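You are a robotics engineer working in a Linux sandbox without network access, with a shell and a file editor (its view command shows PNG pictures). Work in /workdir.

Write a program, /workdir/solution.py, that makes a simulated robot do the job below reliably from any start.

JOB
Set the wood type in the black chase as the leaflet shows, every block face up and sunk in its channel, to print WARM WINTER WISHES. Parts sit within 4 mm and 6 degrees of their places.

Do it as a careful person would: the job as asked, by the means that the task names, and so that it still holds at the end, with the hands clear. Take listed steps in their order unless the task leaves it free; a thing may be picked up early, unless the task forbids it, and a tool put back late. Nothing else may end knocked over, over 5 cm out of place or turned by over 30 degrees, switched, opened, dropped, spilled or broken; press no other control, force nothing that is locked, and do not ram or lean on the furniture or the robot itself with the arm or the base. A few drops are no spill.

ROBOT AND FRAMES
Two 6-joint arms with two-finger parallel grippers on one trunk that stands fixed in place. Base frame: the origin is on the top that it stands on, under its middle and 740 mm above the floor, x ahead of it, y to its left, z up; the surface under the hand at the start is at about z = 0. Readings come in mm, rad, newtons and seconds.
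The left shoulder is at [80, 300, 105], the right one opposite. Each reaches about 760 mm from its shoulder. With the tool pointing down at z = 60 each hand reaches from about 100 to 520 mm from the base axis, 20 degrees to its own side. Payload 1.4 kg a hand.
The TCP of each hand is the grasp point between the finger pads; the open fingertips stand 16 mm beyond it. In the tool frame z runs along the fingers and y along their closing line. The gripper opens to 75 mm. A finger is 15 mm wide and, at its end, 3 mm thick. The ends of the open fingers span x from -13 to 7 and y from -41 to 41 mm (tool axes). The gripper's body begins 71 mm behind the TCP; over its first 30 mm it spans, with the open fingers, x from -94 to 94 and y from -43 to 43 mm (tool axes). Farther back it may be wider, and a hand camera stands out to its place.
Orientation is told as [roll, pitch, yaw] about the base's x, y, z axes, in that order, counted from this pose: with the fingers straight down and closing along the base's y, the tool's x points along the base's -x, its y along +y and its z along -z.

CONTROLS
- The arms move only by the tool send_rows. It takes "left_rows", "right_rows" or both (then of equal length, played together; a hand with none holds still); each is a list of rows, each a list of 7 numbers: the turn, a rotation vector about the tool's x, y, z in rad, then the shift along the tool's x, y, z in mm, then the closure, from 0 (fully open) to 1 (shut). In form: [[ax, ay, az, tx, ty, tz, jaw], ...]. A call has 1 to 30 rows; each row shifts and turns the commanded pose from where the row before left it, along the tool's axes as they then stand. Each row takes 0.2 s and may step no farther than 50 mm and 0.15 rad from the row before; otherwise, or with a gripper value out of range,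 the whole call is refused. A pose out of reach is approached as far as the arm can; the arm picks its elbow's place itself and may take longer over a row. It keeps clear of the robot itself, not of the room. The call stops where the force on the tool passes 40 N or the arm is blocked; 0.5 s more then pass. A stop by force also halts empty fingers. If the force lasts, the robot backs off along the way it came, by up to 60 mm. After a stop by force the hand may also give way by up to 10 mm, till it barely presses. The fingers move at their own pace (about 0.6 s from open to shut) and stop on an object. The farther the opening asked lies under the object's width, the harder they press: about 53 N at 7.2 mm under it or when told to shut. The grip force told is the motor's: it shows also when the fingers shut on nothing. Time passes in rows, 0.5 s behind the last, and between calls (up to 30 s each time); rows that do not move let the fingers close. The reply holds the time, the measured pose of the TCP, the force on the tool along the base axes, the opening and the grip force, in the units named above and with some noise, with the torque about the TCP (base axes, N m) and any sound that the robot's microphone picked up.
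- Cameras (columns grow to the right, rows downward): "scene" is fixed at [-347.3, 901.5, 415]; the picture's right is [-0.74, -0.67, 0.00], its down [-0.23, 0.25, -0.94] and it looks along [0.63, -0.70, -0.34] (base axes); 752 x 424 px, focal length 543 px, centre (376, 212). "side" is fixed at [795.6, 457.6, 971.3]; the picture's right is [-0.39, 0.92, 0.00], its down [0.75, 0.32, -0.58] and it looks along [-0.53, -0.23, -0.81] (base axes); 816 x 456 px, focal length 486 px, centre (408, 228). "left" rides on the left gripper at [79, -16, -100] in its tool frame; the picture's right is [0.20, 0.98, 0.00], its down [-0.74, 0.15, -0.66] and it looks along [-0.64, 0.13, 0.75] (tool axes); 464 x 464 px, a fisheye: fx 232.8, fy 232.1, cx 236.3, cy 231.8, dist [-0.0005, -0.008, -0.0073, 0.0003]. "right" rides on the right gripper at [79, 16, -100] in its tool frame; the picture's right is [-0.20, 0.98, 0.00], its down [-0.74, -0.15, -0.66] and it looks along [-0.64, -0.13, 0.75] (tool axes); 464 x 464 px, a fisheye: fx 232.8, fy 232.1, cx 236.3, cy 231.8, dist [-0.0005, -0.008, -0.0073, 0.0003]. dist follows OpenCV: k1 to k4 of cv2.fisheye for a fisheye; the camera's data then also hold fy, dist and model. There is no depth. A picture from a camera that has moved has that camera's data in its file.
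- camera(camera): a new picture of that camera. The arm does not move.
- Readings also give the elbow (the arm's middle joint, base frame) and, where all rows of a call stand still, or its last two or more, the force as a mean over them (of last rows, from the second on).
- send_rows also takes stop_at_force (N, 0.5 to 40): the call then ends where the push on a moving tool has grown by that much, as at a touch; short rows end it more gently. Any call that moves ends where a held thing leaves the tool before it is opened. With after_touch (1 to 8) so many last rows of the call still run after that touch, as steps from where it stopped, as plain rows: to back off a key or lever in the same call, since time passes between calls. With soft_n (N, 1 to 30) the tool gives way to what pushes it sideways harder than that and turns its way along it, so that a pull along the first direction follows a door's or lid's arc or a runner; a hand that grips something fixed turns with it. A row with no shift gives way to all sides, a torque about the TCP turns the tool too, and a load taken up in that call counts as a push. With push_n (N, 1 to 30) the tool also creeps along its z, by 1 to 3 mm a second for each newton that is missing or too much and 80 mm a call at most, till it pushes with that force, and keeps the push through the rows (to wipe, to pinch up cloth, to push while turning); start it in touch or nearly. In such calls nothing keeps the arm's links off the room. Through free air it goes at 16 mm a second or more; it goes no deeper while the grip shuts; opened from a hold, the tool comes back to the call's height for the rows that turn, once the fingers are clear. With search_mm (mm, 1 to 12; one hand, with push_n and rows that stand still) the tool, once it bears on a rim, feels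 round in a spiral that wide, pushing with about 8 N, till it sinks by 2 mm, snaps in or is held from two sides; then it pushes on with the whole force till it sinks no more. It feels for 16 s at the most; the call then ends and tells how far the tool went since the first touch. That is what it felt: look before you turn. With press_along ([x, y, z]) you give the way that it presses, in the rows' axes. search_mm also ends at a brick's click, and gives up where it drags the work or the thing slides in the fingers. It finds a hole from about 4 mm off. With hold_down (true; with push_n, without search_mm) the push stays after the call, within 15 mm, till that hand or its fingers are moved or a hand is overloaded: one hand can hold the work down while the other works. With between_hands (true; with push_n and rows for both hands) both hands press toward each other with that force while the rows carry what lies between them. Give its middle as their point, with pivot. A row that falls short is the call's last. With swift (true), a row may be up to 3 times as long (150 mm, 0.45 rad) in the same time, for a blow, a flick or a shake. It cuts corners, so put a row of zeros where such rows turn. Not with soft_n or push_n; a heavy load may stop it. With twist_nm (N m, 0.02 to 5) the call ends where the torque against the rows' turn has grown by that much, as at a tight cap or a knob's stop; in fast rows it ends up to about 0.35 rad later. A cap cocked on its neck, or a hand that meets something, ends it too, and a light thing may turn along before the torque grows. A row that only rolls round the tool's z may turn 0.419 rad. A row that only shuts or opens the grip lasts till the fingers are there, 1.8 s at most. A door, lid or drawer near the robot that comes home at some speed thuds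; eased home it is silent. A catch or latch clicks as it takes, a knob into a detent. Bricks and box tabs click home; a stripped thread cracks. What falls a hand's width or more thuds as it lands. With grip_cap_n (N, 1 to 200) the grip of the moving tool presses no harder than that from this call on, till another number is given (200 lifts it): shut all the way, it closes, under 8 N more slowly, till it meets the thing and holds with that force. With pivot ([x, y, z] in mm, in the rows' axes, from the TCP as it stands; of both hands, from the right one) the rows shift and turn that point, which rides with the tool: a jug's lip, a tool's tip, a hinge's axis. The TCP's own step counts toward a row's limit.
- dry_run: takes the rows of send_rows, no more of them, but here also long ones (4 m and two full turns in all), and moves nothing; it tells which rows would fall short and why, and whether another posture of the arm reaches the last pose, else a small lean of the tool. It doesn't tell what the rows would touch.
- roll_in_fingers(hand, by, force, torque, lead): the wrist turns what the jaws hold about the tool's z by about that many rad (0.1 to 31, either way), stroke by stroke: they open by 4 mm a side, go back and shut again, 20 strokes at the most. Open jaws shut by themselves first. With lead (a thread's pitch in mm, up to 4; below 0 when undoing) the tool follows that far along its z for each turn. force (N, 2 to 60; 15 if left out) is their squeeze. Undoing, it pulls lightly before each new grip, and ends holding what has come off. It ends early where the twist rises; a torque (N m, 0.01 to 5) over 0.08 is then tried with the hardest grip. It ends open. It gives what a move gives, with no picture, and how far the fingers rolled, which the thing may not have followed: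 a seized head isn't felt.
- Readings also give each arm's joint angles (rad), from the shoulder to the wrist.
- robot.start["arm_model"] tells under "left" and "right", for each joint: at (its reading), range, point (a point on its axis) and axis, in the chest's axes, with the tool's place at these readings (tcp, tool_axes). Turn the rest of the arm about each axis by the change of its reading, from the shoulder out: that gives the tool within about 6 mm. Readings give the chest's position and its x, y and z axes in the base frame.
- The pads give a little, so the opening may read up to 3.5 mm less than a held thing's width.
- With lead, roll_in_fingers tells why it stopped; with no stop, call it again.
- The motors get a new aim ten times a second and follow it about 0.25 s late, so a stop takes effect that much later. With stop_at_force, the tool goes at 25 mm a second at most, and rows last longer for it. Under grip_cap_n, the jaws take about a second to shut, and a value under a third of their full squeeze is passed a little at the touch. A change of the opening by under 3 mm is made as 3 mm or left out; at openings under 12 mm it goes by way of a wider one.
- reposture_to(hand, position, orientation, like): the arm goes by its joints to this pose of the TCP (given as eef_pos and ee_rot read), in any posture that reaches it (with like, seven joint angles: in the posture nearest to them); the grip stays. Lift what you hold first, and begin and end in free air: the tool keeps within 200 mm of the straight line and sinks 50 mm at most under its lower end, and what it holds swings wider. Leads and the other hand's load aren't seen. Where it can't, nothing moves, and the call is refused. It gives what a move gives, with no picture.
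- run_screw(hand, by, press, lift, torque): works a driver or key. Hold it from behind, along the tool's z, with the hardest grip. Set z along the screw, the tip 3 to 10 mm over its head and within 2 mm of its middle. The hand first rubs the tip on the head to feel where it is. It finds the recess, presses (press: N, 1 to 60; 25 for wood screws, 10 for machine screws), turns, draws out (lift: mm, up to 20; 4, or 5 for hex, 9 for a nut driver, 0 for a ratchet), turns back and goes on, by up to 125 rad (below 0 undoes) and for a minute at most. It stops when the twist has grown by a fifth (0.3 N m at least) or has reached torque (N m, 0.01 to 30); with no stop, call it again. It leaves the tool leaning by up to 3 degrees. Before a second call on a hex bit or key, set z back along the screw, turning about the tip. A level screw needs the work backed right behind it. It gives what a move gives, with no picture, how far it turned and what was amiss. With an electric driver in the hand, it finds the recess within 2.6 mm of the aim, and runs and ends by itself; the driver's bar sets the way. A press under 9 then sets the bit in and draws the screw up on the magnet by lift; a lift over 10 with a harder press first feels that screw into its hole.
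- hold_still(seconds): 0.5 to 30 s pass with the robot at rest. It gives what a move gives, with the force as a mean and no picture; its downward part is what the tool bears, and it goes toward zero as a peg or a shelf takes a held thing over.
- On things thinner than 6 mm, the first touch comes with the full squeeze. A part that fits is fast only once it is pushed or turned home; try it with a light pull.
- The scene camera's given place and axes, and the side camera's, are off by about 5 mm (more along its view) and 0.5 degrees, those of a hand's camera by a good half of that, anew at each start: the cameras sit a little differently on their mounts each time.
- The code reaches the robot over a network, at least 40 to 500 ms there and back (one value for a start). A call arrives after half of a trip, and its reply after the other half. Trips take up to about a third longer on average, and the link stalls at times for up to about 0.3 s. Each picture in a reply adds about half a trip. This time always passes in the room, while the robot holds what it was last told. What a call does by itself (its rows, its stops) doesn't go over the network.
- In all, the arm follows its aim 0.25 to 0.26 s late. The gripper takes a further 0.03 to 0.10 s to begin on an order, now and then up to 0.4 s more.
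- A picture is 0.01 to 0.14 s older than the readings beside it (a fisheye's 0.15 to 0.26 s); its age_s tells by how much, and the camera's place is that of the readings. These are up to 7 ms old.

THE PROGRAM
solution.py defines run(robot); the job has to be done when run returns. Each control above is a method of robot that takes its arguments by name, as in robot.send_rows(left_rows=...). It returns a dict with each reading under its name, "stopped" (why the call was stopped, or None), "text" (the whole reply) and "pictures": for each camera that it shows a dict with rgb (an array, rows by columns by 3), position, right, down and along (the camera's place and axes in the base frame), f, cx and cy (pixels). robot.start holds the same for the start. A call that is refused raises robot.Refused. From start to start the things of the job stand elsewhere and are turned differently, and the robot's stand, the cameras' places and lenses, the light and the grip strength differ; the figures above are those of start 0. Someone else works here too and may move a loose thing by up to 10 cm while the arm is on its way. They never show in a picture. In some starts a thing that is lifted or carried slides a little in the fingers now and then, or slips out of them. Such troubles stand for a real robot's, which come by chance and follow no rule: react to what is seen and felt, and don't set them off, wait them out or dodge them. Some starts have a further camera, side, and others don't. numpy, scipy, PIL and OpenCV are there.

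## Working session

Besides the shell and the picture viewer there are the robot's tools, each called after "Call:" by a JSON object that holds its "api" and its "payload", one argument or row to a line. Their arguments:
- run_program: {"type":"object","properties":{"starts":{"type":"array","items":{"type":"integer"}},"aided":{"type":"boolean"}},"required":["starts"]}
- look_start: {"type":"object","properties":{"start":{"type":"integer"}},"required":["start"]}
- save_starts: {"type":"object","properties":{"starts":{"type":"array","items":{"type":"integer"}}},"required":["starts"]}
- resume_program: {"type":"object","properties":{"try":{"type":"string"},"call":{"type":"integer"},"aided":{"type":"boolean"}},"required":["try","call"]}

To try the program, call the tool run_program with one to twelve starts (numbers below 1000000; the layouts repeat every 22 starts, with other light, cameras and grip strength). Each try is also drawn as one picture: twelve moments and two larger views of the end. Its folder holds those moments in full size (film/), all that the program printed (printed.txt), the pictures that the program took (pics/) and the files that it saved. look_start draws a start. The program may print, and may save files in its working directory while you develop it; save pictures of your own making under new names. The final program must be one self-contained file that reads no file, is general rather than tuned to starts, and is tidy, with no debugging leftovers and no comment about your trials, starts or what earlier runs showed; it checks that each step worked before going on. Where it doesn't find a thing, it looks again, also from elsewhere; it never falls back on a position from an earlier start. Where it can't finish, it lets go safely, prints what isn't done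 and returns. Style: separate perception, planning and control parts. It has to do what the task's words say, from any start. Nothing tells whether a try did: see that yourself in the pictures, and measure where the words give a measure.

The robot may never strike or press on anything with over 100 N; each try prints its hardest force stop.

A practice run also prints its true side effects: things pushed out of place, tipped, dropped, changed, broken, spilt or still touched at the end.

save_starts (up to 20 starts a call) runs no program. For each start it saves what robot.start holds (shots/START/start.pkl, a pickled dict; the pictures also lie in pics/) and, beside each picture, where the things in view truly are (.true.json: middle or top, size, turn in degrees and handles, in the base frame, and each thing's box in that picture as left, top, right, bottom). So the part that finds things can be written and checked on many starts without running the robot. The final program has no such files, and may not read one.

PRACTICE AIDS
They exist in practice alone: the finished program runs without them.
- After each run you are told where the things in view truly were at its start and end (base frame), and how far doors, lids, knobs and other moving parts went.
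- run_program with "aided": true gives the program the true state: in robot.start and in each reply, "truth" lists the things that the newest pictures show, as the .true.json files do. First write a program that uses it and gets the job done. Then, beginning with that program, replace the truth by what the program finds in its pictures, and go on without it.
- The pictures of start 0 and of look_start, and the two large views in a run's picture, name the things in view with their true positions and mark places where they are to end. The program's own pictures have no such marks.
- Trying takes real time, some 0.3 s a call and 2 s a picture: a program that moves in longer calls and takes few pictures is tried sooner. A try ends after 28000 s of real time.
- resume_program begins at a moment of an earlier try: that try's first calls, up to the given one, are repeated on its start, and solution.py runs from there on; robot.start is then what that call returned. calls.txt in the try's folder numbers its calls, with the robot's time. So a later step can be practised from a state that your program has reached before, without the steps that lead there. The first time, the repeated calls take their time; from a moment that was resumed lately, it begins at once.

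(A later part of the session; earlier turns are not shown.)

```bash
cd /workdir; wc -l src/*.py; ls dev | head -100
```

```text
    20 src/a_head.py
    23 src/b_facts.py
    36 src/b_glyphs.py
    33 src/b_glyphs_tail.py
   152 src/c_geometry.py
   226 src/d_fit.py
   114 src/e_edges.py
   111 src/f_calib.py
   259 src/g_search.py
   162 src/g_stray.py
   289 src/h_bench.py
   459 src/i_plan.py
   191 src/j_control.py
   518 src/k_job.py
  2593 total
a1.py
a2.py
a3.py
a4.py
a5.py
a6.py
b1.py
b2.py
b3.py
b4.py
b5.py
b6.py
blockfit.py
build.py
chase_xy.pkl
chasefit.py
drops.py
dry_sets.pkl
e.py
ed.py
explib.py
f1.py
f2.py
finger.pkl
g1.py
g2.py
g3.py
geo.py
glyph0.pkl
glyphs0.py
h1.py
h2.py
h3.py
h4.py
h5.py
h6.py
h7.py
hunt0.py
hunt1.py
hunt2.py
hunt3.py
i1.py
ins.py
j1.py
k1.py
k2.py
k3.py
kin.py
last_solution.py
lg.sh
m1.py
moves.pkl
n1.py
n2.py
n3.py
n4.py
o1.txt
o2.txt
obs12.pkl
obs12b.pkl
p1.py
p2.py
plot.py
q1.py
q2.py
q3.py
q4.py
q5.py
r1.py
r2.py
r3.py
r4.py
r5.py
r6.py
s1.py
s2.py
s3.py
s4.py
s5.py
s6.py
s7.py
s8.py
s9.py
sol.py
t1.py
t2.py
t3.py
t4.py
t5.py
t6.py
t7.py
t8.py
t9.py
tr.py
trace.py
u1.py
u2.py
u3.py
u4.py
v1.py
```

```bash
cd /workdir; cat src/i_plan.py
```

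```text
# ======================================================================================
# Planning
# ======================================================================================

CARRY_HEIGHT = 40.0  # of the lowest point of the fingers and of what they hold
GRIP_HEIGHT = 10.5  # of the fingertips over the foot of a held block
ENTRY_TILT = {False: 0.13, True: 0.24}  # with which a letter, or a border, enters its channel
ROLL = 1.12  # the lean of the hand at which a block that is let go falls onto its next side
WALLS = (1, -1)
BERTH = 9.0  # that a block gives its neighbour on its way down
OVERREACH = 4.5  # by which a block is pushed beyond where it has to meet another
FINGER_OUTLINE = np.vstack([spaced(line, 6) for line in (
    ((7.5, 1.5, 16),) + FINGER_BACK, ((-1, 1.5, 16),) + FINGER_HEEL,
    ((7.5, 0, 16), (8, 0, -20)), ((3, 1.5, 16), (-4, 5, -4), (-16, 14, -36)))])


def finger_outline(opening):
    """Points all over the lower parts of both fingers, in the tool's frame."""
    return np.vstack(finger_points(FINGER_OUTLINE, opening))


@dataclass(eq=False)
class Grip:
    """A way to take and hold a block. The poses are the tool's, in the block's frame."""
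    approach: np.ndarray  # before the fingers shut; they may have to pull the block straight
    hold: np.ndarray
    width: float
    span: float  # the opening at which the fingers first touch
    site: np.ndarray  # the axes of the block as it lies: z up, y from finger to finger
    back: float  # how far the tool has to draw back along itself to be clear of the block
    cost: float
    sets: bool  # whether the block can go into a channel like this


WAYS_UP = np.array([turn(X, k * np.pi / 2) for k in range(4)] + [turn(Y, k * np.pi / 2) for k in (1, 3)]).round()


def grips_on(block):
    return grips_for(block.sort, (block.pose @ WAYS_UP[:4 if block.sort.is_border else 6])[:, 2, Z].argmax())


@cache
def grips_for(sort, way_up):
    """The plain grips, then the awkward ones for blocks at the edge of reach or next to furniture."""
    def at_depth(pose, opening, depth):
        pose = shift(z=height / 2 - depth - carry(pose, finger_outline(opening))[:, Z].min()) @ pose
        return site @ pose, (depth + 6) / -pose[2, Z]

    plain, awkward = [], []
    for crosswise, flip, offset, tilt in product((0,) if sort.is_border else (0, 1), (0, np.pi),
                                                 (0, 25, -25, 50, -50, 70, -70) if sort.is_border else (0,),
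                                                 (0, 0.15, -0.15, 0.33, -0.33, 0.5, -0.5, -0.7)):
        site = WAYS_UP[way_up] @ turn(Z, flip + crosswise * np.pi / 2).round()
        _, width, height = 2 * sort.half @ np.abs(site[:3, :3])
        depth, tool = np.clip(height - GRIP_HEIGHT, 8.5, 14), turn(Y, np.pi + tilt) @ shift(*-PINCH)
        hold, back = at_depth(shift(offset) @ tool, 0, depth)
        cost = 4 * abs(tilt) + (offset / 40) ** 2 + 0.2 * crosswise
        sets = not (way_up or crosswise) and abs(tilt) < (0.4 if sort.is_border else 0.2) and abs(offset) < 60
        plain.append(Grip(hold, hold, width, width, site, back, cost, sets))
        for lean, skew in product((0, 0.17, -0.17, 0.33, -0.33), (0,) if sort.is_border else (0, 0.4, -0.4)):
            span = width / np.cos(skew) + 14 * abs(skew) + 10 * abs(lean)
            approach, back = at_depth(shift(offset) @ turn(Z, skew) @ turn(X, lean) @ tool, span + 12,
                                      min(height - 3.5, depth + abs(lean) * (span + 12) / 2))
            if lean or skew:
                awkward.append(Grip(approach, hold, width, span, site, back, cost + 2 + 9 * abs(lean) + 2 * abs(skew), False))
    return plain, awkward


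def rolls_for(grip):
    """Leans at which a held block may be put down, each with its cost. Leaning, it comes to rest a quarter turn on."""
    _, across, up = grip.site[2, :3]
    if up > 0.5:
        return [(0, 0)]
    return [(0, 12)] + [(way * ROLL, 0) for way in (1, -1) if up < -0.5 or way * across > 0.5]


@dataclass
class Transfer:
    """One pick and place: into a slot, or onto the table for a new grip."""
    block: Thing
    side: str
    grip: Grip
    goal: np.ndarray  # of the block
    cost: float
    slot: Slot = None
    hold: np.ndarray = None  # as it has turned out, while the block is in the fingers

    @property
    def load(self):
        return None if self.hold is None else (self.block.sort, inv(self.hold))


class Body:
    """The room that an arm takes up."""

    def __init__(self, model):
        self.model = model
        self.hand = np.array(HAND_BALLS, float) * (1, model.chain.side, 1, 1)
        self.links = {joint: np.array(balls, float) for joint, balls in LINK_BALLS.items()}
        self.posts = np.array(POSTS, float)

    def end_balls(self, load=None, finger=FINGER_BALLS):
        """The hand's balls with the fingers' and those of a load, which is a sort and its pose in the tool's frame."""
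        finger = np.array(finger, float)
        fingers = [np.c_[points, finger[:, 3]] for points in finger_points(finger[:, :3], FULL_OPENING * 0.9)]
        if load:
            sort, pose = load
            points = carry(pose, spaced(np.outer((-1, 1), (max(sort.half[X] - 10, 1), 0, 0)), 20))
            fingers.append(np.insert(points, 3, sort.half[Y] + 4, 1))
        return np.vstack([self.hand] + fingers)

    def balls(self, joints, load=None):
        """Centres and radii; those of the upper arm come first, those of the hand last."""
        frames = self.model.chain.frames(joints + self.model.offsets)
        parts = [(frames[joint], balls) for joint, balls in self.links.items()] + [(frames[-1], self.end_balls(load))]
        return (np.concatenate([carry(self.model.base @ frame, balls[:, :3]) for frame, balls in parts], -2),
                np.concatenate([balls[:, 3] for _, balls in parts]))

    def clearance(self, joints, boxes, others=np.empty((0, 4)), load=None, floor=TYPE_HEIGHT):
        """Least distance from the boxes and from other balls, and of the hand from a floor and the robot itself."""
        centres, radii = self.balls(joints, load)
        upper, hand = len(self.links[1]), sum(map(len, self.links.values()))
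        gaps = [(box_distance(centres[..., 2:, :], *box) - radii[2:]).min(-1) for box in boxes]
        gaps.append((centres[..., hand:hand + len(self.hand), Z] - self.hand[:, 3]).min(-1) - floor)
        gaps.append(ball_gap(centres, radii, others[:, :3], others[:, 3]))
        gaps.append(ball_gap(centres[..., upper:, :], radii[upper:], self.posts[:, :3], self.posts[:, 3]))
        gaps.append(ball_gap(centres[..., hand:, :], radii[hand:], centres[..., :upper, :], radii[:upper]))
        return np.min(gaps, 0)

    def shyness(self, joints):
        """About how far the hand lies beyond where the robot stops it for fear of its own body; negative before that."""
        frames = self.model.chain.frames(joints)
        guard = self.end_balls(finger=FINGER_BALLS + [(8, 25, 16, 0)])
        centres, radii = carry(frames[-1], guard[:, :3]), guard[:, 3] + 4
        radii[:len(self.hand)] += np.where(self.hand[:, X] < 0, 11, -13)
        gaps = [(box_distance(centres, *box) - radii).min(-1) for box in FOOT_BOXES]
        gaps.append(ball_gap(centres, radii, self.posts[:, :3], self.posts[:, 3]))
        gaps.append(ball_gap(centres, radii, carry(frames[1], self.links[1][:, :3]), self.links[1][:, 3] + 4))
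        return -np.min(gaps, 0)


def ball_gap(centres, radii, other_centres, other_radii):
    """Least distance between two sets of balls; the first, or both, may come in many postures."""
    if other_centres.ndim == 2:
        distances = cdist(centres.reshape(-1, 3), other_centres).reshape(centres.shape[:-1] + other_radii.shape)
    else:
        distances = norm(centres[..., None, :] - other_centres[..., None, :, :], axis=-1)
    distances -= radii[:, None] + other_radii
    return distances.min((-1, -2), initial=np.inf)


def strain(model, joints):
    """Cost of postures: it grows toward the joints' limits and the stretched elbow, and is infinite beyond."""
    slack = model.slack(joints)
    nearness = np.clip(1 - slack / (0.35, 0.35, 0.45, 0.35, 0.35, 0.35), 0, 1)
    return np.where(slack.min(-1) > 0.045, nearness ** 2 @ (1, 1, 4, 1, 1, 1), np.inf)


def lowest(tools, load=None, opening=50):
    """Height of the lowest point of the fingers and the load."""
    points = np.vstack(finger_points([(7.5, 0, 16), (-1, 0, 16)], opening))
    if load:
        points = np.vstack([points, carry(load[1], load[0].corners)])
    return carry(tools, points)[..., Z].min(-1)


def raised(tools, load=None, height=CARRY_HEIGHT, opening=50):
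    return shift(z=np.maximum(height - lowest(tools, load, opening), 0)) @ tools


class Planner:
    """Postures, routes and grips for one arm at a time, while the other rests."""

    MARGIN = 8.0

    def __init__(self, arms, bench):
        self.arms, self.bench = arms, bench
        self.models = {side: arm.model for side, arm in arms.items()}
        self.bodies = {side: Body(model) for side, model in self.models.items()}
        self.parking = {side: self.upright_postures(side, (85,), (0,)) for side in arms}
        self.stations = {side: np.vstack([self.parking[side], self.upright_postures(side, (150,), (0.2,), 250),
                                          self.upright_postures(side, (220,), (0.55,), 250)]) for side in arms}
        self.lookouts = {side: self.upright_postures(side, (110, 155), (0, 0.4)) for side in arms}
        self.resting = {side: arm.joints for side, arm in arms.items()}  # where each arm waits for the other
        self.failures = Counter()  # by side and grip, for the slot in hand

    def upright_postures(self, side, heights, leans, reach=540):
        chain = self.models[side].chain
        azimuth, radius, roll, height, lean = (values.ravel() for values in np.meshgrid(
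            np.arange(-1.8, 1.81, 0.2), np.arange(190, reach + 1, 50), np.linspace(-1.8, 1.8, 7), heights, leans))
        tools = (shift(*chain.root[:2]) @ turn(Z, azimuth) @ shift(radius, 0, height) @ turn(Y, np.pi - lean)
                 @ turn(Z, roll) @ shift(Chain.TOOL[0, 3]))
        joints = chain.joints(tools)
        joints = joints[(strain(self.models[side], joints) < 1.2) & (tools[:, 0, 3] > 20)]
        return joints[in_batches(self.bodies[side].shyness, joints) < -20]

    def clearance(self, side, joints, load=None, other_rests=True):
        """Least distance from anything; the other arm is taken to be at its rest, or else where it is."""
        other = OTHER[side]
        centres, radii = self.bodies[other].balls(self.resting[other] if other_rests else self.arms[other].joints)
        others = np.c_[centres, radii + 20]
        return in_batches(lambda some: self.bodies[side].clearance(some, self.bench.furniture, others, load), joints)

    def barred(self, side, joints, radius):
        """Whether the hand is near a pose that the robot has refused it."""
        marks = [(0, 0, 0), (-90, 0, -80), (0, 60, -80)]
        points = carry(self.models[side].chain.tool(joints), marks)
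        gaps = [norm(points - carry(pose, marks), axis=-1).max(-1) for pose in self.arms[side].barred]
        return np.min(gaps + [np.full(joints.shape[:-1], np.inf)], 0) < radius

    def least_cost(self, side, tools):
        return strain(self.models[side], self.models[side].joints(tools))

    def posture_cost(self, side, tools):
        """Cost of these poses of the tool; infinite where they are out of reach or touch something."""
        joints = self.models[side].joints(tools)
        cost = strain(self.models[side], joints)
        able = np.isfinite(cost)
        gap, shyness = self.clearance(side, joints[able]), self.bodies[side].shyness(joints[able])
        free = (gap > self.MARGIN / 2) & (shyness < 15) & ~self.barred(side, joints[able], 14)
        cost[able] += np.where(free, np.clip(1 - gap / 25, 0, 1) * 2 + np.maximum(1 + shyness / 20, 0) ** 2 * 4, np.inf)
        return cost

    # ---- Routes ----

    def leg(self, side, start, end, load):
        """The straight way in the joints, lifted where it would sag, or None if something is in the way."""
        model = self.models[side]
        path = np.linspace(start, end, int(np.abs(end - start).max() / 0.05) + 2)
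        tools = model.tool(path)
        path = model.joints(raised(tools, load, min(1.5 * CARRY_HEIGHT, *lowest(tools[[0, -1]], load))))
        if not ((path > Chain.LOW) & (path < Chain.HIGH)).all():
            return None
        gaps = np.stack([self.clearance(side, path, load, False), -self.bodies[side].shyness(path)], 1)
        away = np.abs(path[:, None] - path[[0, -1]]).max(-1)
        needed = np.minimum((gaps[[0, -1]] - 2 + 20 * away[..., None]).min(1), 2 * self.MARGIN)
        barred = self.barred(side, path, np.clip(100 * away.min(1), 0, 30))
        return path if (gaps >= needed).all() and not barred.any() else None

    def route(self, side, start, end, load=None):
        """Joint angles along a free way, or None. Legs are tried from station to station, the most promising first."""
        @cache
        def leg(first, second):
            return self.leg(side, stops[first], stops[second], load)

        stops = np.array([start, end])
        if leg(0, 1) is not None:
            return leg(0, 1)
        stations = self.stations[side]
        stops = np.vstack([stops, stations[self.clearance(side, stations, load, False) > 2 * self.MARGIN]])
        lengths = cdist(*[stops * (1, 1, 1, 1, 1, 0.4)] * 2) + 0.1
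        queue, reached = [(0, 0, (0,))], {}
        while queue and 1 not in reached:
            _, length, way = heappop(queue)
            last = way[-1]
            if last not in reached and (last == 0 or leg(*way[-2:]) is not None):
                reached[last] = way
                for stop in {1, *np.argsort(lengths[last])[:25 if last else 150]} - reached.keys():
                    onward = length + lengths[last, stop]
                    heappush(queue, (onward + 1.5 * lengths[stop, 1], onward, (*way, stop)))
        legs, way = [], reached.get(1, ())
        while len(way) > 1:
            farthest = next(i for i in range(len(way) - 1, 0, -1) if leg(way[0], way[i]) is not None)
            legs.append(leg(way[0], way[farthest]))
            way = way[farthest:]
        return np.vstack(legs) if legs else None

    def rests(self, side):
        """Postures in which an arm is out of the other's way, the best first."""
        stations, model = self.parking[side], self.models[side]
        gap = self.bodies[side].clearance(stations, self.bench.furniture)
        centres, _ = self.bodies[side].balls(stations)
        inward = (-centres[..., Y] * model.chain.side).max(-1)
        reach = norm(model.tool(stations)[:, :2, 3] - model.chain.root[:2], axis=1)
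        cost = np.maximum(inward, -280) / 40 + reach / 100 + 0.5 * np.abs(stations[:, [0, 5]]).sum(1)
        return stations[gap > 22][np.argsort(cost[gap > 22])]

    # ---- Where to look from ----

    def prospects(self, side, points, slant=STEEP):
        """The free lookouts of an arm, and which of the points each shows well."""
        model, lookouts = self.models[side], self.lookouts[side]
        lookouts = lookouts[self.clearance(side, lookouts) > 3 * self.MARGIN]
        clear = model.clear_of_hand(FULL_OPENING)
        return lookouts, well_seen(model.camera(lookouts), model.lens, clear, points, slant, self.bench.furniture)

    # ---- Grips and transfers ----

    def reach_for(self, block, grip):
        """Cost, pose (kept off the chase) and opening with which the fingers go round a block; None if they have no room."""
        tool, top = block.pose @ grip.approach, carry(block.pose, block.sort.corners)[:, Z].max()
        boxes = [other.box for other in self.bench.blocks
                 if other is not block and box_distance(tool[:3, 3], *other.box) < 90]
        reaches = []
        for spare in (18, 12, 8):
            shut, points = (carry(tool, finger_outline(opening)) for opening in (grip.span, grip.span + spare))
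            floor = np.maximum(self.bench.floor(shut), self.bench.floor(points)) + (-0.5 if block.fallen else 1.5)
            lift = (np.maximum(floor, 2) - points[:, Z]).max(initial=0)
            points[:, Z] += lift
            deep_enough = top - points[:, Z].min() > (3 if block.fallen else 5)
            if deep_enough and all(box_distance(points, *box).min() > 2 for box in boxes):
                reaches.append(((18 - spare) / 10 + lift / 3, shift(z=lift) @ tool, min(grip.span + spare, FULL_OPENING)))
        return min(reaches, key=lambda reach: reach[0], default=None)

    def site_costs(self, side, tools):
        """Cost of going down to these poses of the tool and up again."""
        return self.posture_cost(side, np.stack([tools, shift(z=CARRY_HEIGHT) @ tools])).max(0)

    def rolling_costs(self, side, block, tools):
        """Likewise for a leaning hand, which comes down lower than the blocks stand."""
        boxes = [other.box for other in self.bench.blocks if other is not block] + [self.bench.chase_box]
        joints = self.models[side].joints(np.stack([tools, tools @ shift(z=-25)]))
        cost = self.site_costs(side, shift(z=TYPE_HEIGHT + 10) @ tools) + strain(self.models[side], joints).max(0)
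        able = np.isfinite(cost)
        gap = self.bodies[side].clearance(joints[:, able], boxes + self.bench.furniture, floor=-3).min(0)
        cost[able] += np.where(gap > 6, np.clip(1 - gap / 15, 0, 1) * 2, np.inf)
        return cost

    def pick_options(self, block):
        """Cost, side and grip of the best ways to take a block."""
        options = []
        for grips in grips_on(block):
            for side in self.models:
                costs = self.site_costs(side, block.pose @ np.array([grip.approach for grip in grips]))
                costs += [grip.cost + 3 * self.failures[side, grip] for grip in grips]
                for i in np.argsort(costs)[:min(30, np.isfinite(costs).sum())]:
                    reach = self.reach_for(block, grips[i])
                    options += [(costs[i] + reach[0], side, grips[i])] if reach else []
            if any(cost < 6 for cost, _, _ in options):
                break
        return sorted(options, key=lambda option: option[0])

    def entry_costs(self, side, slot, turned, hold):
        """Cost of entering a slot with the block tilted toward either wall."""
        poses = [[entry_pose(slot, turned, wall, 0, slot.spread, foot, ENTRY_TILT[slot.sort.is_border], 0)
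                  for foot in (-4, 15)] for wall in WALLS]
        return self.posture_cost(side, self.bench.chase.pose @ np.array(poses) @ hold).max(1)

    def set_options(self, slot):
        """Cost, side, grip and the block's pose of each way to fill a slot."""
        options = []
        turns = (False, True) if slot.sort.name in EITHER_WAY_UP else (False,)
        for side, grip, turned in product(self.models, grips_for(slot.sort, 0)[0], turns):
            pose = self.bench.chase.pose @ slot.pose() @ turn(Z, np.pi * turned)
            cost = self.site_costs(side, pose @ grip.hold) if grip.sets else np.inf
            if np.isfinite(cost):
                cost += self.entry_costs(side, slot, turned, grip.hold).min() / 2 + grip.cost
                options += [(cost, side, grip, pose)] if np.isfinite(cost) else []
        return sorted(options, key=lambda option: option[0])

    def free_spots(self, block):
        """Poses on the bare table with room round them for this block and the fingers."""
        bench, sort = self.bench, block.sort
        known = bench.bare | (box_distance(bench.cells, *block.box) < 25)
        poses = (shift(*bench.cells[known, :2].T, TYPE_HEIGHT / 2)[:, None] @ turn(Z, np.radians(np.arange(0, 360, 15))))
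        poses = poses.reshape(-1, 4, 4)
        spine = carry(poses, spaced(np.outer((-1, 1), (max(sort.half[X] - 15, 1), 0, 0)), 20))
        boxes = [other.box for other in bench.blocks if other is not block] + [bench.chase_box] + bench.furniture
        room = np.min([box_distance(spine, *box).min(-1) for box in boxes], 0) - sort.half[Y]
        unknown = cKDTree(bench.cells[~known, :2]).query(spine[..., :2])[0].min(-1)
        good = (room > 20) & (unknown > Bench.CELL * 0.7) & (spine[..., X].min(-1) > 60)
        return poses[good], np.clip(1 - room[good] / 45, 0, 1) * 2

    def regrip(self, block, picks, sets):
        """The best transfer to a spot from which the block can be taken for its slot, or None."""
        spots, crowding = self.free_spots(block)
        crowding = crowding + norm((spots - self.bench.chase.pose)[:, :2, 3], axis=1) / 400
        best = None
        for (pick_cost, side, grip), (set_cost, next_side, next_grip, _) in product(picks, sets):
            base = pick_cost + set_cost + 3 + 0.5 * (side != next_side)
            rough = crowding + self.least_cost(side, spots @ grip.hold) + self.least_cost(next_side, spots @ next_grip.hold)
            order = np.argsort(rough)[:300]
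            order = order[base + rough[order] < (best.cost if best else np.inf)]
            if len(order):
                costs = (base + crowding[order] + self.site_costs(side, spots[order] @ grip.hold)
                         + self.site_costs(next_side, spots[order] @ next_grip.hold))
                if costs.min() < (best.cost if best else np.inf):
                    best = Transfer(block, side, grip, spots[order[costs.argmin()]], costs.min())
        return best

    def aside(self, block, picks):
        """The best transfer of a block to a free spot near it, rolled on toward face up if need be, or None."""
        spots, crowding = self.free_spots(block)
        rough, best = crowding + norm((spots - block.pose)[:, :2, 3], axis=1) / 200, None
        for pick_cost, side, grip in picks:
            for lean, lean_cost in rolls_for(grip):
                lying = turn(X, lean) @ inv(grip.site)
                goals = spots @ shift(z=-TYPE_HEIGHT / 2 - carry(lying, block.sort.corners)[:, Z].min()) @ lying
                costs = pick_cost + lean_cost + rough
                bound = costs + self.least_cost(side, goals @ grip.hold)
                order = np.argsort(bound)[:min(800, (bound < (best.cost if best else np.inf)).sum())]
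                if len(order):
                    tools = goals[order] @ grip.hold
                    costs = costs[order] + (self.rolling_costs(side, block, tools) if lean else self.site_costs(side, tools))
                    if costs.min() < (best.cost if best else np.inf):
                        best = Transfer(block, side, grip, goals[order[costs.argmin()]], costs.min())
        return best

    def next_transfer(self, slot):
        """The first transfer of the best way to fill a slot with one of the known blocks, or None."""
        sets, transfers, strays = self.set_options(slot), [], self.bench.strays
        if strays and (len(strays) > 1 or strays[0].fallen or strays[0].sort is not slot.sort):
            asides = (self.aside(block, self.pick_options(block)[:24]) for block in strays[::-1])
            return next(filter(None, asides), None)
        for block in strays or self.bench.loose:
            if block.sure and block.sort is slot.sort:
                picks = self.pick_options(block)
                direct = [Transfer(block, side, grip, pose, pick_cost + set_cost, slot)
                          for (pick_cost, side, grip), (set_cost, set_side, set_grip, pose) in product(picks, sets)
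                          if side == set_side and grip is set_grip]
                if min((transfer.cost for transfer in direct), default=np.inf) > 4:
                    direct.append(self.regrip(block, best_of_each_side(picks), best_of_each_side(sets)))
                transfers += filter(None, direct)
        return min(transfers, key=lambda transfer: transfer.cost, default=None)


def best_of_each_side(options, count=3):
    return [option for side in OTHER for option in [option for option in options if option[1] == side][:count]]


def entry_pose(slot, turned, wall, across, along, foot, tilt, pitch):
    """A block's pose in the chase's frame on its way into a channel.

    It is tilted toward one wall (+1 or -1, along x) and pitched toward the -y end. Its lowest corner lies so far
    across, toward that wall, from where it is to end, and so high above the chase's top.
    """
    half = slot.sort.half
    return (shift(slot.x + wall * (half[Y] + across), along - half[X], foot) @ turn(X, pitch) @ turn(Y, wall * tilt)
            @ shift(-wall * half[Y], half[X], half[Z]) @ turn(Z, np.pi * turned - np.pi / 2))


def entry_moves(slot, beside):
    """The ways over the channel, down to it, into it and along it, as across, along, foot, tilt, pitch.

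    The free stretch of the channel begins at beside. The block dips its lower edge into the channel, slides to the
    wall and straightens along it, so that it finds its way although the arm is less exact than the channel's play.
    A block that fills its channel first feels for the -y end, or for its neighbour there. One that is narrower
    than the fingers stops short of its neighbour, and is pushed up to it by the next.
    """
    tilt, start, snug = ENTRY_TILT[slot.sort.is_border], beside + slot.sort.half[X] + BERTH, slot.packed - OVERREACH
    pitch, along = 0.04 * slot.sort.is_border, snug + 1.5 if slot.closes_line else start
    over = [(-4, start, 22, tilt / 2, pitch), (-4, start, 17, tilt, pitch), (-4, start, 15, tilt, pitch)]
    down = [(-4, start, foot, tilt, pitch) for foot in (9, 4, 2)]
    dip = [(-4, start, foot, tilt, pitch) for foot in (-2, -5, -5) if slot.sort.is_border]
    foot = -5 if slot.sort.is_border else 2
    dip += [(-4, y, foot, tilt, pitch) for y in np.r_[np.linspace(start, along, 4)[1:], along] if slot.closes_line]
    dip.append((-4, along, min(foot, -2), tilt, pitch / 2))
    sink = [(across, along, foot, tilt * part, 0) for across, foot, part in (
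        (-4, -5, 1), (-4, -6, 1), (-4, -6, 1), (0, -6, 1), (3.5, -6, 1), (3.5, -6, 1), (3.5, -6, 0.6), (3.5, -6, 0.3),
        (3.5, -6, 0), (2.5, -7.5, 0), (1.5, -8.5, 0), (0, -9, 0))]
    if slot.closes_line:
        ends = [slot.spread]
    elif slot.sort.width < 20:
        ends = [max(start - 3, slot.packed + 5)]
    else:
        ends = [*np.linspace(along, snug, 4)[1:], snug, slot.packed - 1]
    return over, down, dip + sink, [(0, end, -9, 0, 0) for end in ends]
```

```bash
cd /workdir; cat src/k_job.py
```

```text
# ======================================================================================
# The job
# ======================================================================================

IN_HAND = (5, 0.8, 4, 0.02, 0.15, 0.02)  # leeway for a held block
SLIPS_IN_HAND = ([(along, 0, 0, 0, 0, 0) for along in (4, -4, 8, -8)] + [(0, 0, down, 0, 0, 0) for down in (-4, -8)]
                 + [(0, 0, -2, 0, angle, 0) for angle in (0.1, -0.1, 0.25, -0.25, 0.5, -0.5)])
EMPTY = 9.0  # fingers that shut farther hold nothing
CROSSWISE = [1, 0, 2, 4, 3, 5]  # reorders these for a block that is held by its ends


class Survey:
    """Moves one arm at a time about the bench, and finds what lies on it."""

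    def __init__(self, robot):
        self.arms = {side: Arm(robot, side) for side in OTHER}
        self.models = {side: arm.model for side, arm in self.arms.items()}
        self.views = [arm.model.view(robot.start["pictures"][side], arm.opening) for side, arm in self.arms.items()]
        self.bench = self.planner = self.active = None

    def begin(self):
        first = self.find_chase()
        self.active = OTHER[first]
        for side in (first, OTHER[first]):
            self.get_to_know(self.call_on(side))
            self.search_with(side, 60)
        self.search()
        self.bench.end_survey()
        self.views.clear()

    def find_chase(self):
        """Swing a hand toward the middle, away from what stands at the sides, and turn it till the chase shows."""
        for arm in self.arms.values():
            arm.anchor()
        for arm in sorted(self.arms.values(), key=lambda arm: abs(arm.joints[0])):
            start = arm.joints
            for swing, roll in ((0.45, 0), (0.8, 0), (0.7, 0.7), (0.6, -0.7), (0.1, 0)):
                goal = np.r_[-swing * arm.chain.side, start[1:5], roll * arm.chain.side]
                with suppress(Blocked):
                    arm.travel(np.linspace(arm.joints, goal, 20))
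                found = search_chase(self.keep(arm.look()))
                if found:
                    self.bench = Bench(found)
                    self.calibrate()
                    self.planner = Planner(self.arms, self.bench)
                    return arm.side
        raise Setback("the chase cannot be found")

    def calibrate(self):
        bench = self.bench
        calibrate(self.models, [bench.chase] + [block for block in bench.blocks if block.sure and block.sightings])
        for view in self.views:
            view.pose = self.models[view.side].camera(view.joints)
        bench.furnish()

    def get_to_know(self, arm):
        """Measure an arm's errors on the chase and on its own fingers, and the leaflet's place."""
        bench, first = self.bench, len(self.views)
        marks = carry(bench.chase.pose, np.stack(np.meshgrid(*[np.linspace(-100, 100, 7)] * 2, 0), -1).reshape(-1, 3))
        lookouts, seen = self.planner.prospects(arm.side, marks, 1.6)
        promise = seen.mean(1) / norm(arm.model.camera(lookouts)[:, :3, 3] - bench.chase.pose[:3, 3], axis=1) ** 0.5
        count = 0
        for _ in range(9):
            lookout = lookouts[(promise / (8 + norm(lookouts - arm.joints, axis=1))).argmax()]
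            promise *= np.minimum(norm(lookouts - lookout, axis=1) / 1.6, 1)
            found = self.go_to(arm, lookout) and search_chase(self.keep(arm.look()))
            if found:
                if len(bench.chase.sightings) == 1 and bench.chase.sightings[0].share < min(0.6, found.share):
                    bench.chase.pose, bench.chase.sightings = levelled(found.pose, CHASE_TOP), []
                bench.chase.sightings.append(found)
                self.calibrate()
                count += 1
            own = [view for view in self.views if view.side == arm.side]
            arm.model.fingers = sight_fingers(own, arm.model.told_mount) if count >= 4 else None
            if arm.model.fingers:
                break
        self.calibrate()
        if bench.leaflet is None:
            bench.leaflet = search_leaflet(self.views, bench.chase.pose)
            bench.furnish()
        for view in self.views[first:]:
            self.study(view)

    def keep(self, view):
        if self.bench is None or self.bench.surveying:
            self.views.append(view)
        return view

    def search_with(self, side, least_gain, slant=STEEP):
        """Look with one arm where most is left to be seen, while that is worth it and blocks are missing."""
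        lookouts, seen = self.planner.prospects(side, self.bench.cells, slant)
        while self.bench.wanting():
            gain = seen @ self.bench.doubt
            if gain.max(initial=0) < least_gain:
                return
            arm = self.call_on(side)
            best = (gain / (3 + norm(lookouts - arm.joints, axis=1))).argmax()
            seen[norm(lookouts - lookouts[best], axis=1) < 0.3] = False
            if self.go_to(arm, lookouts[best]):
                self.study(self.keep(arm.look()))

    def study(self, view):
        self.bench.study(view)
        if self.bench.surveying:
            self.calibrate()

    def search(self):
        for least_gain, slant in ((10, STEEP), (3, STEEP), (2, 1.15)):
            for side in (self.active, OTHER[self.active]):
                if self.bench.wanting():
                    self.search_with(side, least_gain, slant)

    def search_again(self):
        """Look for what has gone missing: where it was lost, round there, on the chase, and at last everywhere."""
        bench = self.bench
        for widen in (None, None, bench.suspect_chase, bench.forget_table, None):
            if widen and bench.wanting():
                widen()
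            while bench.wanting() and bench.clues.any():
                self.hunt(bench.cells[bench.clues.argmax()])
            self.search()
        if bench.wanting() or not bench.missing():
            bench.searched, bench.clues[:] = True, 0

    def hunt(self, place):
        """Look at a place from all round for a missing block, and once more if that lies off to the side."""
        bench, places, block = self.bench, [place], None
        reach = 70 if SORTS["="] in bench.missing() else 40
        while len(places) < 3 and bench.missing():
            views = []
            for view in self.views_of(places[-1] + [(0, 0, 0), (reach, 0, 0), (-reach, 0, 0), (0, reach, 0), (0, -reach, 0)], 4):
                bench.study(view)
                if not bench.missing():
                    return
                views.append(view)
            block = bench.find_fallen(views, places[-1]) if len(views) > 1 else None
            if block is None or norm((block.pose[:3, 3] - places[-1])[:2]) < 35:
                break
            places.append(block.pose[:3, 3])
        if block:
            bench.admit(block)
        for place in places:
            bench.clues[bench.near(place, 70)] = 0

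    def views_of(self, points, count, sides=None, from_here=False):
        """Pictures of these points, one after another, each from a new direction."""
        if from_here:
            yield self.arms[self.active].look()
        taken = []
        for side in sides or (self.active, OTHER[self.active]):
            lookouts, seen = self.planner.prospects(side, points, 1.2)
            rays = self.models[side].camera(lookouts)[:, :3, 3] - points.mean(0)
            costs = norm(rays, axis=1) + norm(rays[:, :2], axis=1) / 2 - 500 * seen.mean(1)
            costs[seen.mean(1) < 0.5] = np.inf
            rays /= norm(rays, axis=1, keepdims=True)
            for _ in range(count + 4):
                alike = (rays @ np.reshape(taken, (-1, 3)).T).max(1, initial=0)
                totals = costs + 900 * alike + 30 * norm(lookouts - self.arms[side].joints, axis=1)
                if len(taken) == count or not np.isfinite(totals[alike < 0.96]).any():
                    break
                best = np.where(alike < 0.96, totals, np.inf).argmin()
                costs[norm(lookouts - lookouts[best], axis=1) < 0.4] = np.inf
                if self.go_to(self.call_on(side), lookouts[best]):
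                    taken.append(rays[best])
                    yield self.arms[side].look()

    def call_on(self, side):
        """Put the other arm to rest, and give this one."""
        if self.active != side:
            self.rest(self.arms[self.active])
            self.active = side
        return self.arms[side]

    def rest(self, arm):
        rests = self.planner.rests(arm.side)
        while len(rests) and not self.go_to(arm, rests[0]):
            rests = rests[norm(rests[:, :3] - rests[0, :3], axis=1) > 0.3]
        self.planner.resting[arm.side] = arm.joints

    def go_to(self, arm, joints, load=None):
        """Travel to a posture; False if there is no free way."""
        for _ in range(4):
            path = self.planner.route(arm.side, arm.joints, joints, load)
            if path is None:
                break
            with suppress(Blocked):
                arm.travel(path)
                return True
        return False


class Compositor(Survey):
    """Sets the form, block by block, and checks each."""

    TRIES = 20  # transfers for one slot

    def set_form(self):
        tries = Counter()
        while True:
            slot = next((slot for slot in self.bench.slots if slot.block is None), None)
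            if slot is None:
                if self.proof():
                    return
            elif tries[slot] >= self.TRIES:
                raise Setback(f"the {slot.name} could not be set")
            else:
                tries[slot] += self.work_on(slot)

    def work_on(self, slot):
        """Take one step toward filling a slot; gives how much of a try that was."""
        bench, transfer = self.bench, None
        try:
            if bench.wanting() and not bench.searched:
                self.search_again()
            transfer = self.planner.next_transfer(slot)
            if transfer is None:
                self.look_anew()
                return 4
            self.carry_out(transfer)
            if slot.block:
                self.planner.failures.clear()
            if slot.block and slot.closes_line and slot.before and slot.slack > 3:
                self.justify([other for other in bench.slots if other.x == slot.x])
        except Setback as setback:
            print(f"{slot.name}: {setback}; trying again")
            self.recover(transfer)
            if isinstance(setback, Jammed) and slot.before:
                self.reinspect(slot.before)
            return 0.25 if isinstance(setback, Blocked) else 1
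        return 1

    def look_anew(self):
        """No way is seen to go on: measure the strays again, or else look over the table afresh."""
        for block in self.bench.strays:
            self.bench.lose(block)
        if not self.bench.missing():
            self.bench.forget_table()
        self.search_again()

    def carry_out(self, transfer):
        arm = self.call_on(transfer.side)
        if transfer.block.fallen or self.locate(arm, transfer.block, transfer.grip):
            self.pick_up(arm, transfer)
            if transfer.slot:
                self.insert(arm, transfer)
                self.inspect(transfer.slot, transfer.block)
            else:
                self.put_down(arm, transfer)

    def recover(self, transfer):
        """After a setback: get the hand clear and empty, with no block dropped."""
        arm = self.arms[self.active]
        if transfer:
            self.planner.failures[transfer.side, transfer.grip] += 1
        for attempt in range(6):
            try:
                if transfer and transfer.load and arm.opening < EMPTY:
                    transfer.block.pose, transfer.hold = arm.tool @ transfer.load[1], None
                    transfer.block.fallen = True
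                load = transfer and transfer.load
                if not load and arm.closure == 1 and arm.opening > EMPTY:
                    arm.set_opening(arm.opening + 12)
                arm.glide(raised(arm.tool, load, CARRY_HEIGHT * (1 if load else 2)), touches=True)
                arm.anchor()
                if load and arm.opening > EMPTY:
                    (self.set_aside if attempt < 4 else self.let_go)(arm, transfer)
                elif load:
                    continue
                if transfer and transfer.block.fallen and transfer.block in self.bench.blocks:
                    self.bench.lose(transfer.block)
                return arm.set_opening(FULL_OPENING)
            except Setback as setback:
                print(f"While clearing the hand: {setback}")
        raise Setback("the hand cannot be cleared")

    def set_aside(self, arm, transfer):
        transfer.block.pose = arm.tool @ inv(transfer.hold)
        aside = self.planner.aside(transfer.block, [(0, arm.side, replace(transfer.grip, hold=transfer.hold))])
        if aside is None:
            raise Setback("there is no free spot for the block")
        transfer.goal = aside.goal
        self.put_down(arm, transfer)

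    def let_go(self, arm, transfer):
        """Lower the held block onto whatever is under it."""
        block, bench = transfer.block, self.bench
        outline = carry(arm.tool @ inv(transfer.hold), block.sort.edges) * (1, 1, 0)
        under = [pose[2, 3] + half[Z] for pose, half in [bench.chase_box] + [other.box for other in bench.blocks if other is not block]
                 if box_distance(outline, pose, half * (1, 1, 9)).min() < 0]
        arm.glide(shift(z=max(under, default=0) - lowest(arm.tool, transfer.load)) @ arm.tool, touches=True)
        block.pose, block.fallen, transfer.hold = arm.tool @ inv(transfer.hold), True, None
        self.release(arm, transfer.grip)

    def hover(self, arm, tool, load=None):
        if not self.go_to(arm, arm.model.joints(raised(tool, load), nearest=True), load):
            raise Blocked("no free way leads there")

    # ---- Taking a block ----

    def locate(self, arm, block, grip):
        """Go over a block and measure it; False if it is not where it was."""
        bench, expected, model = self.bench, block.pose, arm.model
        camera = raised(expected @ grip.approach) @ model.mount
        top = carry(expected, [(0, 0, TYPE_HEIGHT / 2)])
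        arm.set_opening(FULL_OPENING)
        view = None
        if not (well_seen(camera, model.lens, model.clear_of_hand(FULL_OPENING), top)[0]
                and in_sight(camera, carry(expected, block.sort.corners), bench.furniture).mean() > 0.7):
            view = next(self.views_of(top, 1, [arm.side]), None)
        if view is None:
            self.hover(arm, expected @ grip.approach)
            view = arm.look()
        if bench.over_chase(top[0], 8):
            found = sight_loosely(view, block.sort, expected, IN_CHASE, SLIPS_IN_CHASE)
            block.pose = found.pose if found else expected
        else:
            found, _ = verify_block(view, block.sort, expected)
            block.pose = levelled(found.pose, found.pose[2, 3]) if found else expected
        if not found:
            bench.lose(block)
            self.planner.failures[arm.side, grip] += 0.3
        bench.study(view, found and block)
        return found and norm(to_step(inv(expected) @ block.pose) / (8, 8, 8, 0.2, 0.2, 0.12)) < 1

    def take_hold(self, arm, block, grip):
        """Lower the fingers round a block and shut them; gives the tool's pose in the block's frame."""
        reach = self.planner.reach_for(block, grip)
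        if reach is None:
            raise Blocked("there is no room for the fingers")
        _, tool, opening = reach
        poised, top = tool @ shift(z=-grip.back), carry(block.pose, block.sort.corners)[:, Z].max()
        if norm((arm.tool - poised)[:3, 3]) > 28 or block.fallen:
            self.hover(arm, shift(z=12) @ poised)
        arm.set_opening(opening)
        arm.glide(poised)
        if norm(arm.settle(poised, 3, 4, free=True)) > 5:
            raise Setback("the hand does not come to rest over the block")
        arm.glide(tool, touches=block.fallen or self.bench.over_chase(tool[:3, 3]))
        miss = arm.settle(tool, 2)
        if norm(miss[:2]) > 4 or miss[Z] > np.clip(top - lowest(tool) - 6.5, 2, 6):
            raise Setback("the fingers did not get down beside the block")
        arm.set_opening(0)
        self.check_hold(arm, grip)
        return grip.hold @ shift(*(inv(block.pose @ grip.approach) @ arm.tool)[:3, 3] * (1, 0, 1))

    def pick_up(self, arm, transfer):
        transfer.hold = self.take_hold(arm, transfer.block, transfer.grip)
        arm.glide(raised(arm.tool, transfer.load), rest=0)
        self.check_hold(arm, transfer.grip)

    @staticmethod
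    def check_hold(arm, grip):
        if not -4.5 < arm.opening - grip.width < 2:
            raise Setback("the block is not in the fingers")

    def bring(self, arm, transfer):
        """Carry the block over its goal and measure how it sits in the fingers; gives the picture, and whether it could."""
        block = transfer.block
        self.hover(arm, transfer.goal @ transfer.hold, transfer.load)
        self.check_hold(arm, transfer.grip)
        view = arm.look()
        tool, axes = arm.model.tool(view.joints), np.s_[:] if transfer.grip.width == block.sort.depth else CROSSWISE
        expected = tool @ inv(transfer.hold)
        found = sight_loosely(replace(view, clear=arm.model.clear_of_hand(arm.opening, True)), block.sort, expected,
                              np.array(IN_HAND)[axes], np.array(SLIPS_IN_HAND)[:, axes])
        seen = found is not None and (found.misfit < GOOD_FIT or norm(to_step(inv(expected) @ found.pose)[3:]) < 0.15)
        if seen:
            transfer.hold = inv(halfway_in_depth(found, expected)) @ tool
        block.pose = tool @ inv(transfer.hold)
        return view, seen

    # ---- Putting it down ----

    def put_down(self, arm, transfer):
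        bench, block = self.bench, transfer.block
        if block.fallen:
            self.hover(arm, transfer.goal @ transfer.hold, transfer.load)
            self.check_hold(arm, transfer.grip)
        else:
            bench.study(self.bring(arm, transfer)[0], block)
        outline = carry(transfer.goal, block.sort.edges)
        if any(box_distance(outline, *other.box).min() < 8 for other in bench.blocks if other is not block):
            raise Setback("the spot for the block is taken")
        tool, doubt = transfer.goal @ transfer.hold, 2 * block.fallen
        arm.glide(shift(z=3 + doubt) @ tool)
        arm.glide(shift(z=-0.5 - doubt) @ tool, touches=True)
        block.pose, transfer.hold = levelled(arm.tool @ inv(transfer.hold), TYPE_HEIGHT / 2), None
        self.release(arm, transfer.grip)
        if block.fallen:
            bench.lose(block)

    @staticmethod
    def release(arm, grip):
        arm.set_opening(grip.width + 12)
        drawn_back = arm.tool @ shift(z=-np.array([4, 12, 20]))
        arm.move([*drawn_back, blend(drawn_back[-1], raised(drawn_back[-1]), 0.6), raised(drawn_back[-1])], rest=0, touches=True)
        arm.set_opening(FULL_OPENING)

    def insert(self, arm, transfer):
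        bench, slot, block = self.bench, transfer.slot, transfer.block
        turned = (inv(bench.chase.pose) @ transfer.goal)[1, X] > 0
        for attempt in range(3):
            view, seen = self.bring(arm, transfer)
            if not seen:
                raise Setback("the block in the fingers cannot be made out")
            chase = bench.measure_chase(view, block)
            goal, transfer.goal = transfer.goal, bench.chase.pose @ slot.pose() @ turn(Z, np.pi * turned)
            costs = self.planner.entry_costs(arm.side, slot, turned, transfer.hold)
            if not np.isfinite(costs).any():
                raise Setback("the block cannot be set as it is held")
            if norm((goal - transfer.goal)[:3, 3]) > 10:
                continue
            wall = WALLS[costs.argmin() if attempt != 1 or np.isinf(costs).any() else 1 - costs.argmin()]
            beside = -slot.channel_end
            if slot.before:
                beside = (inv(bench.chase.pose) @ slot.before.block.pose)[1, 3] + slot.before.sort.half[X]
            over, down, enter, close_up = (
                raised(np.array([chase @ entry_pose(slot, turned, wall, *move) @ transfer.hold for move in moves]),
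                       height=chase[2, 3] + 1, opening=arm.opening + 6) for moves in entry_moves(slot, beside))
            arm.move(over)
            arm.settle(over[-1], 2, free=True)
            arm.move(down, touches=True)
            if arm.miss(down[-1], 4.5)[Z] < 4.5:
                arm.move(enter, touches=True)
                depth = chase[2, 3] - lowest(enter[-1], transfer.load)
                if arm.miss(enter[-1], 0.55 * depth)[Z] < 0.55 * depth:
                    arm.move(close_up, touches=True)
                    place = inv(chase) @ arm.tool @ inv(transfer.hold)
                    block.pose = bench.chase.pose @ slot.pose(max(place[1, 3], slot.packed)) @ turn(Z, np.pi * turned)
                    transfer.hold = None
                    return self.release(arm, transfer.grip)
            arm.glide(raised(arm.tool, transfer.load), touches=True)
        raise Jammed("the block does not go in")

    # ---- Checking and finishing ----

    def inspect(self, slot, block):
        """Look whether the block sits in its slot; if it does not seem to, look from elsewhere too."""
        bench, seen = self.bench, False
        for view in self.views_of(block.pose[None, :3, 3], 2, from_here=True):
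            if bench.measure_in_chase(view, block, bench.measure_chase(view)):
                if slot.holds(inv(bench.chase.pose) @ block.pose):
                    slot.block = block
                    return bench.seat(slot)
                if seen:
                    break
                seen = True
        if not seen:
            bench.lose(block)
        raise Setback("the block does not sit in its place")

    def reinspect(self, slot):
        block, slot.block = slot.block, None
        with suppress(Setback):
            self.inspect(slot, block)

    def justify(self, line):
        """Share out a line's slack: slide its second half to the far end."""
        slot = line[len(line) // 2]
        for _, side, grip in [option for option in self.planner.pick_options(slot.block) if option[2].sets][:3]:
            try:
                arm = self.call_on(side)
                self.hover(arm, slot.block.pose @ grip.approach)
                view = arm.look()
                self.bench.measure_in_chase(view, slot.block, self.bench.measure_chase(view))
                self.bench.seat(slot)
                self.take_hold(arm, slot.block, grip)
                start, along = arm.tool, self.bench.chase.pose[:3, Y]
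                pushes = slot.slack + np.array([-2, 0, OVERREACH, OVERREACH, 1])
                arm.move([shift(*along * push) @ start for push in pushes], touches=True)
                self.release(arm, grip)
                for other in line[len(line) // 2:]:
                    self.bench.seat(other, other.packed + other.slack)
                return
            except Setback as setback:
                print(f"Spacing the line: {setback}; trying again")
                self.recover(None)

    def proof(self):
        """Look over the whole form; a block that does not sit right is to be set anew, with the rest of its line."""
        bench, unproven = self.bench, list(self.bench.slots)
        for slot in bench.slots:
            if slot in unproven:
                line = [other.block.pose[:3, 3] for other in unproven if other.x == slot.x]
                for view in self.views_of(np.array(line[:3]), 3):
                    chase = bench.measure_chase(view)
                    for other in unproven[:]:
                        top = carry(other.block.pose, [(0, 0, TYPE_HEIGHT / 2)])
                        if (well_seen(view.pose, view.lens, view.clear, top, 1.15)[0]
                                and bench.measure_in_chase(view, other.block, chase)
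                                and other.holds(inv(bench.chase.pose) @ other.block.pose, 1.7)):
                            bench.seat(other)
                            unproven.remove(other)
                    if slot not in unproven:
                        break
        for slot in bench.slots:
            if slot in unproven or (slot.before and slot.before.block is None):
                slot.block = None
        return not unproven

    def stand_clear(self):
        with suppress(Setback):
            self.rest(self.arms[self.active])


def run(robot):
    compositor = Compositor(robot)
    try:
        compositor.begin()
        compositor.set_form()
        print("The form is set.")
    except Setback as setback:
        slots = compositor.bench.slots if compositor.bench else []
        print(f"Not done: {setback}. Still open: {', '.join(slot.name for slot in slots if not slot.block) or 'all'}.")
    if compositor.planner:
        compositor.stand_clear()
```

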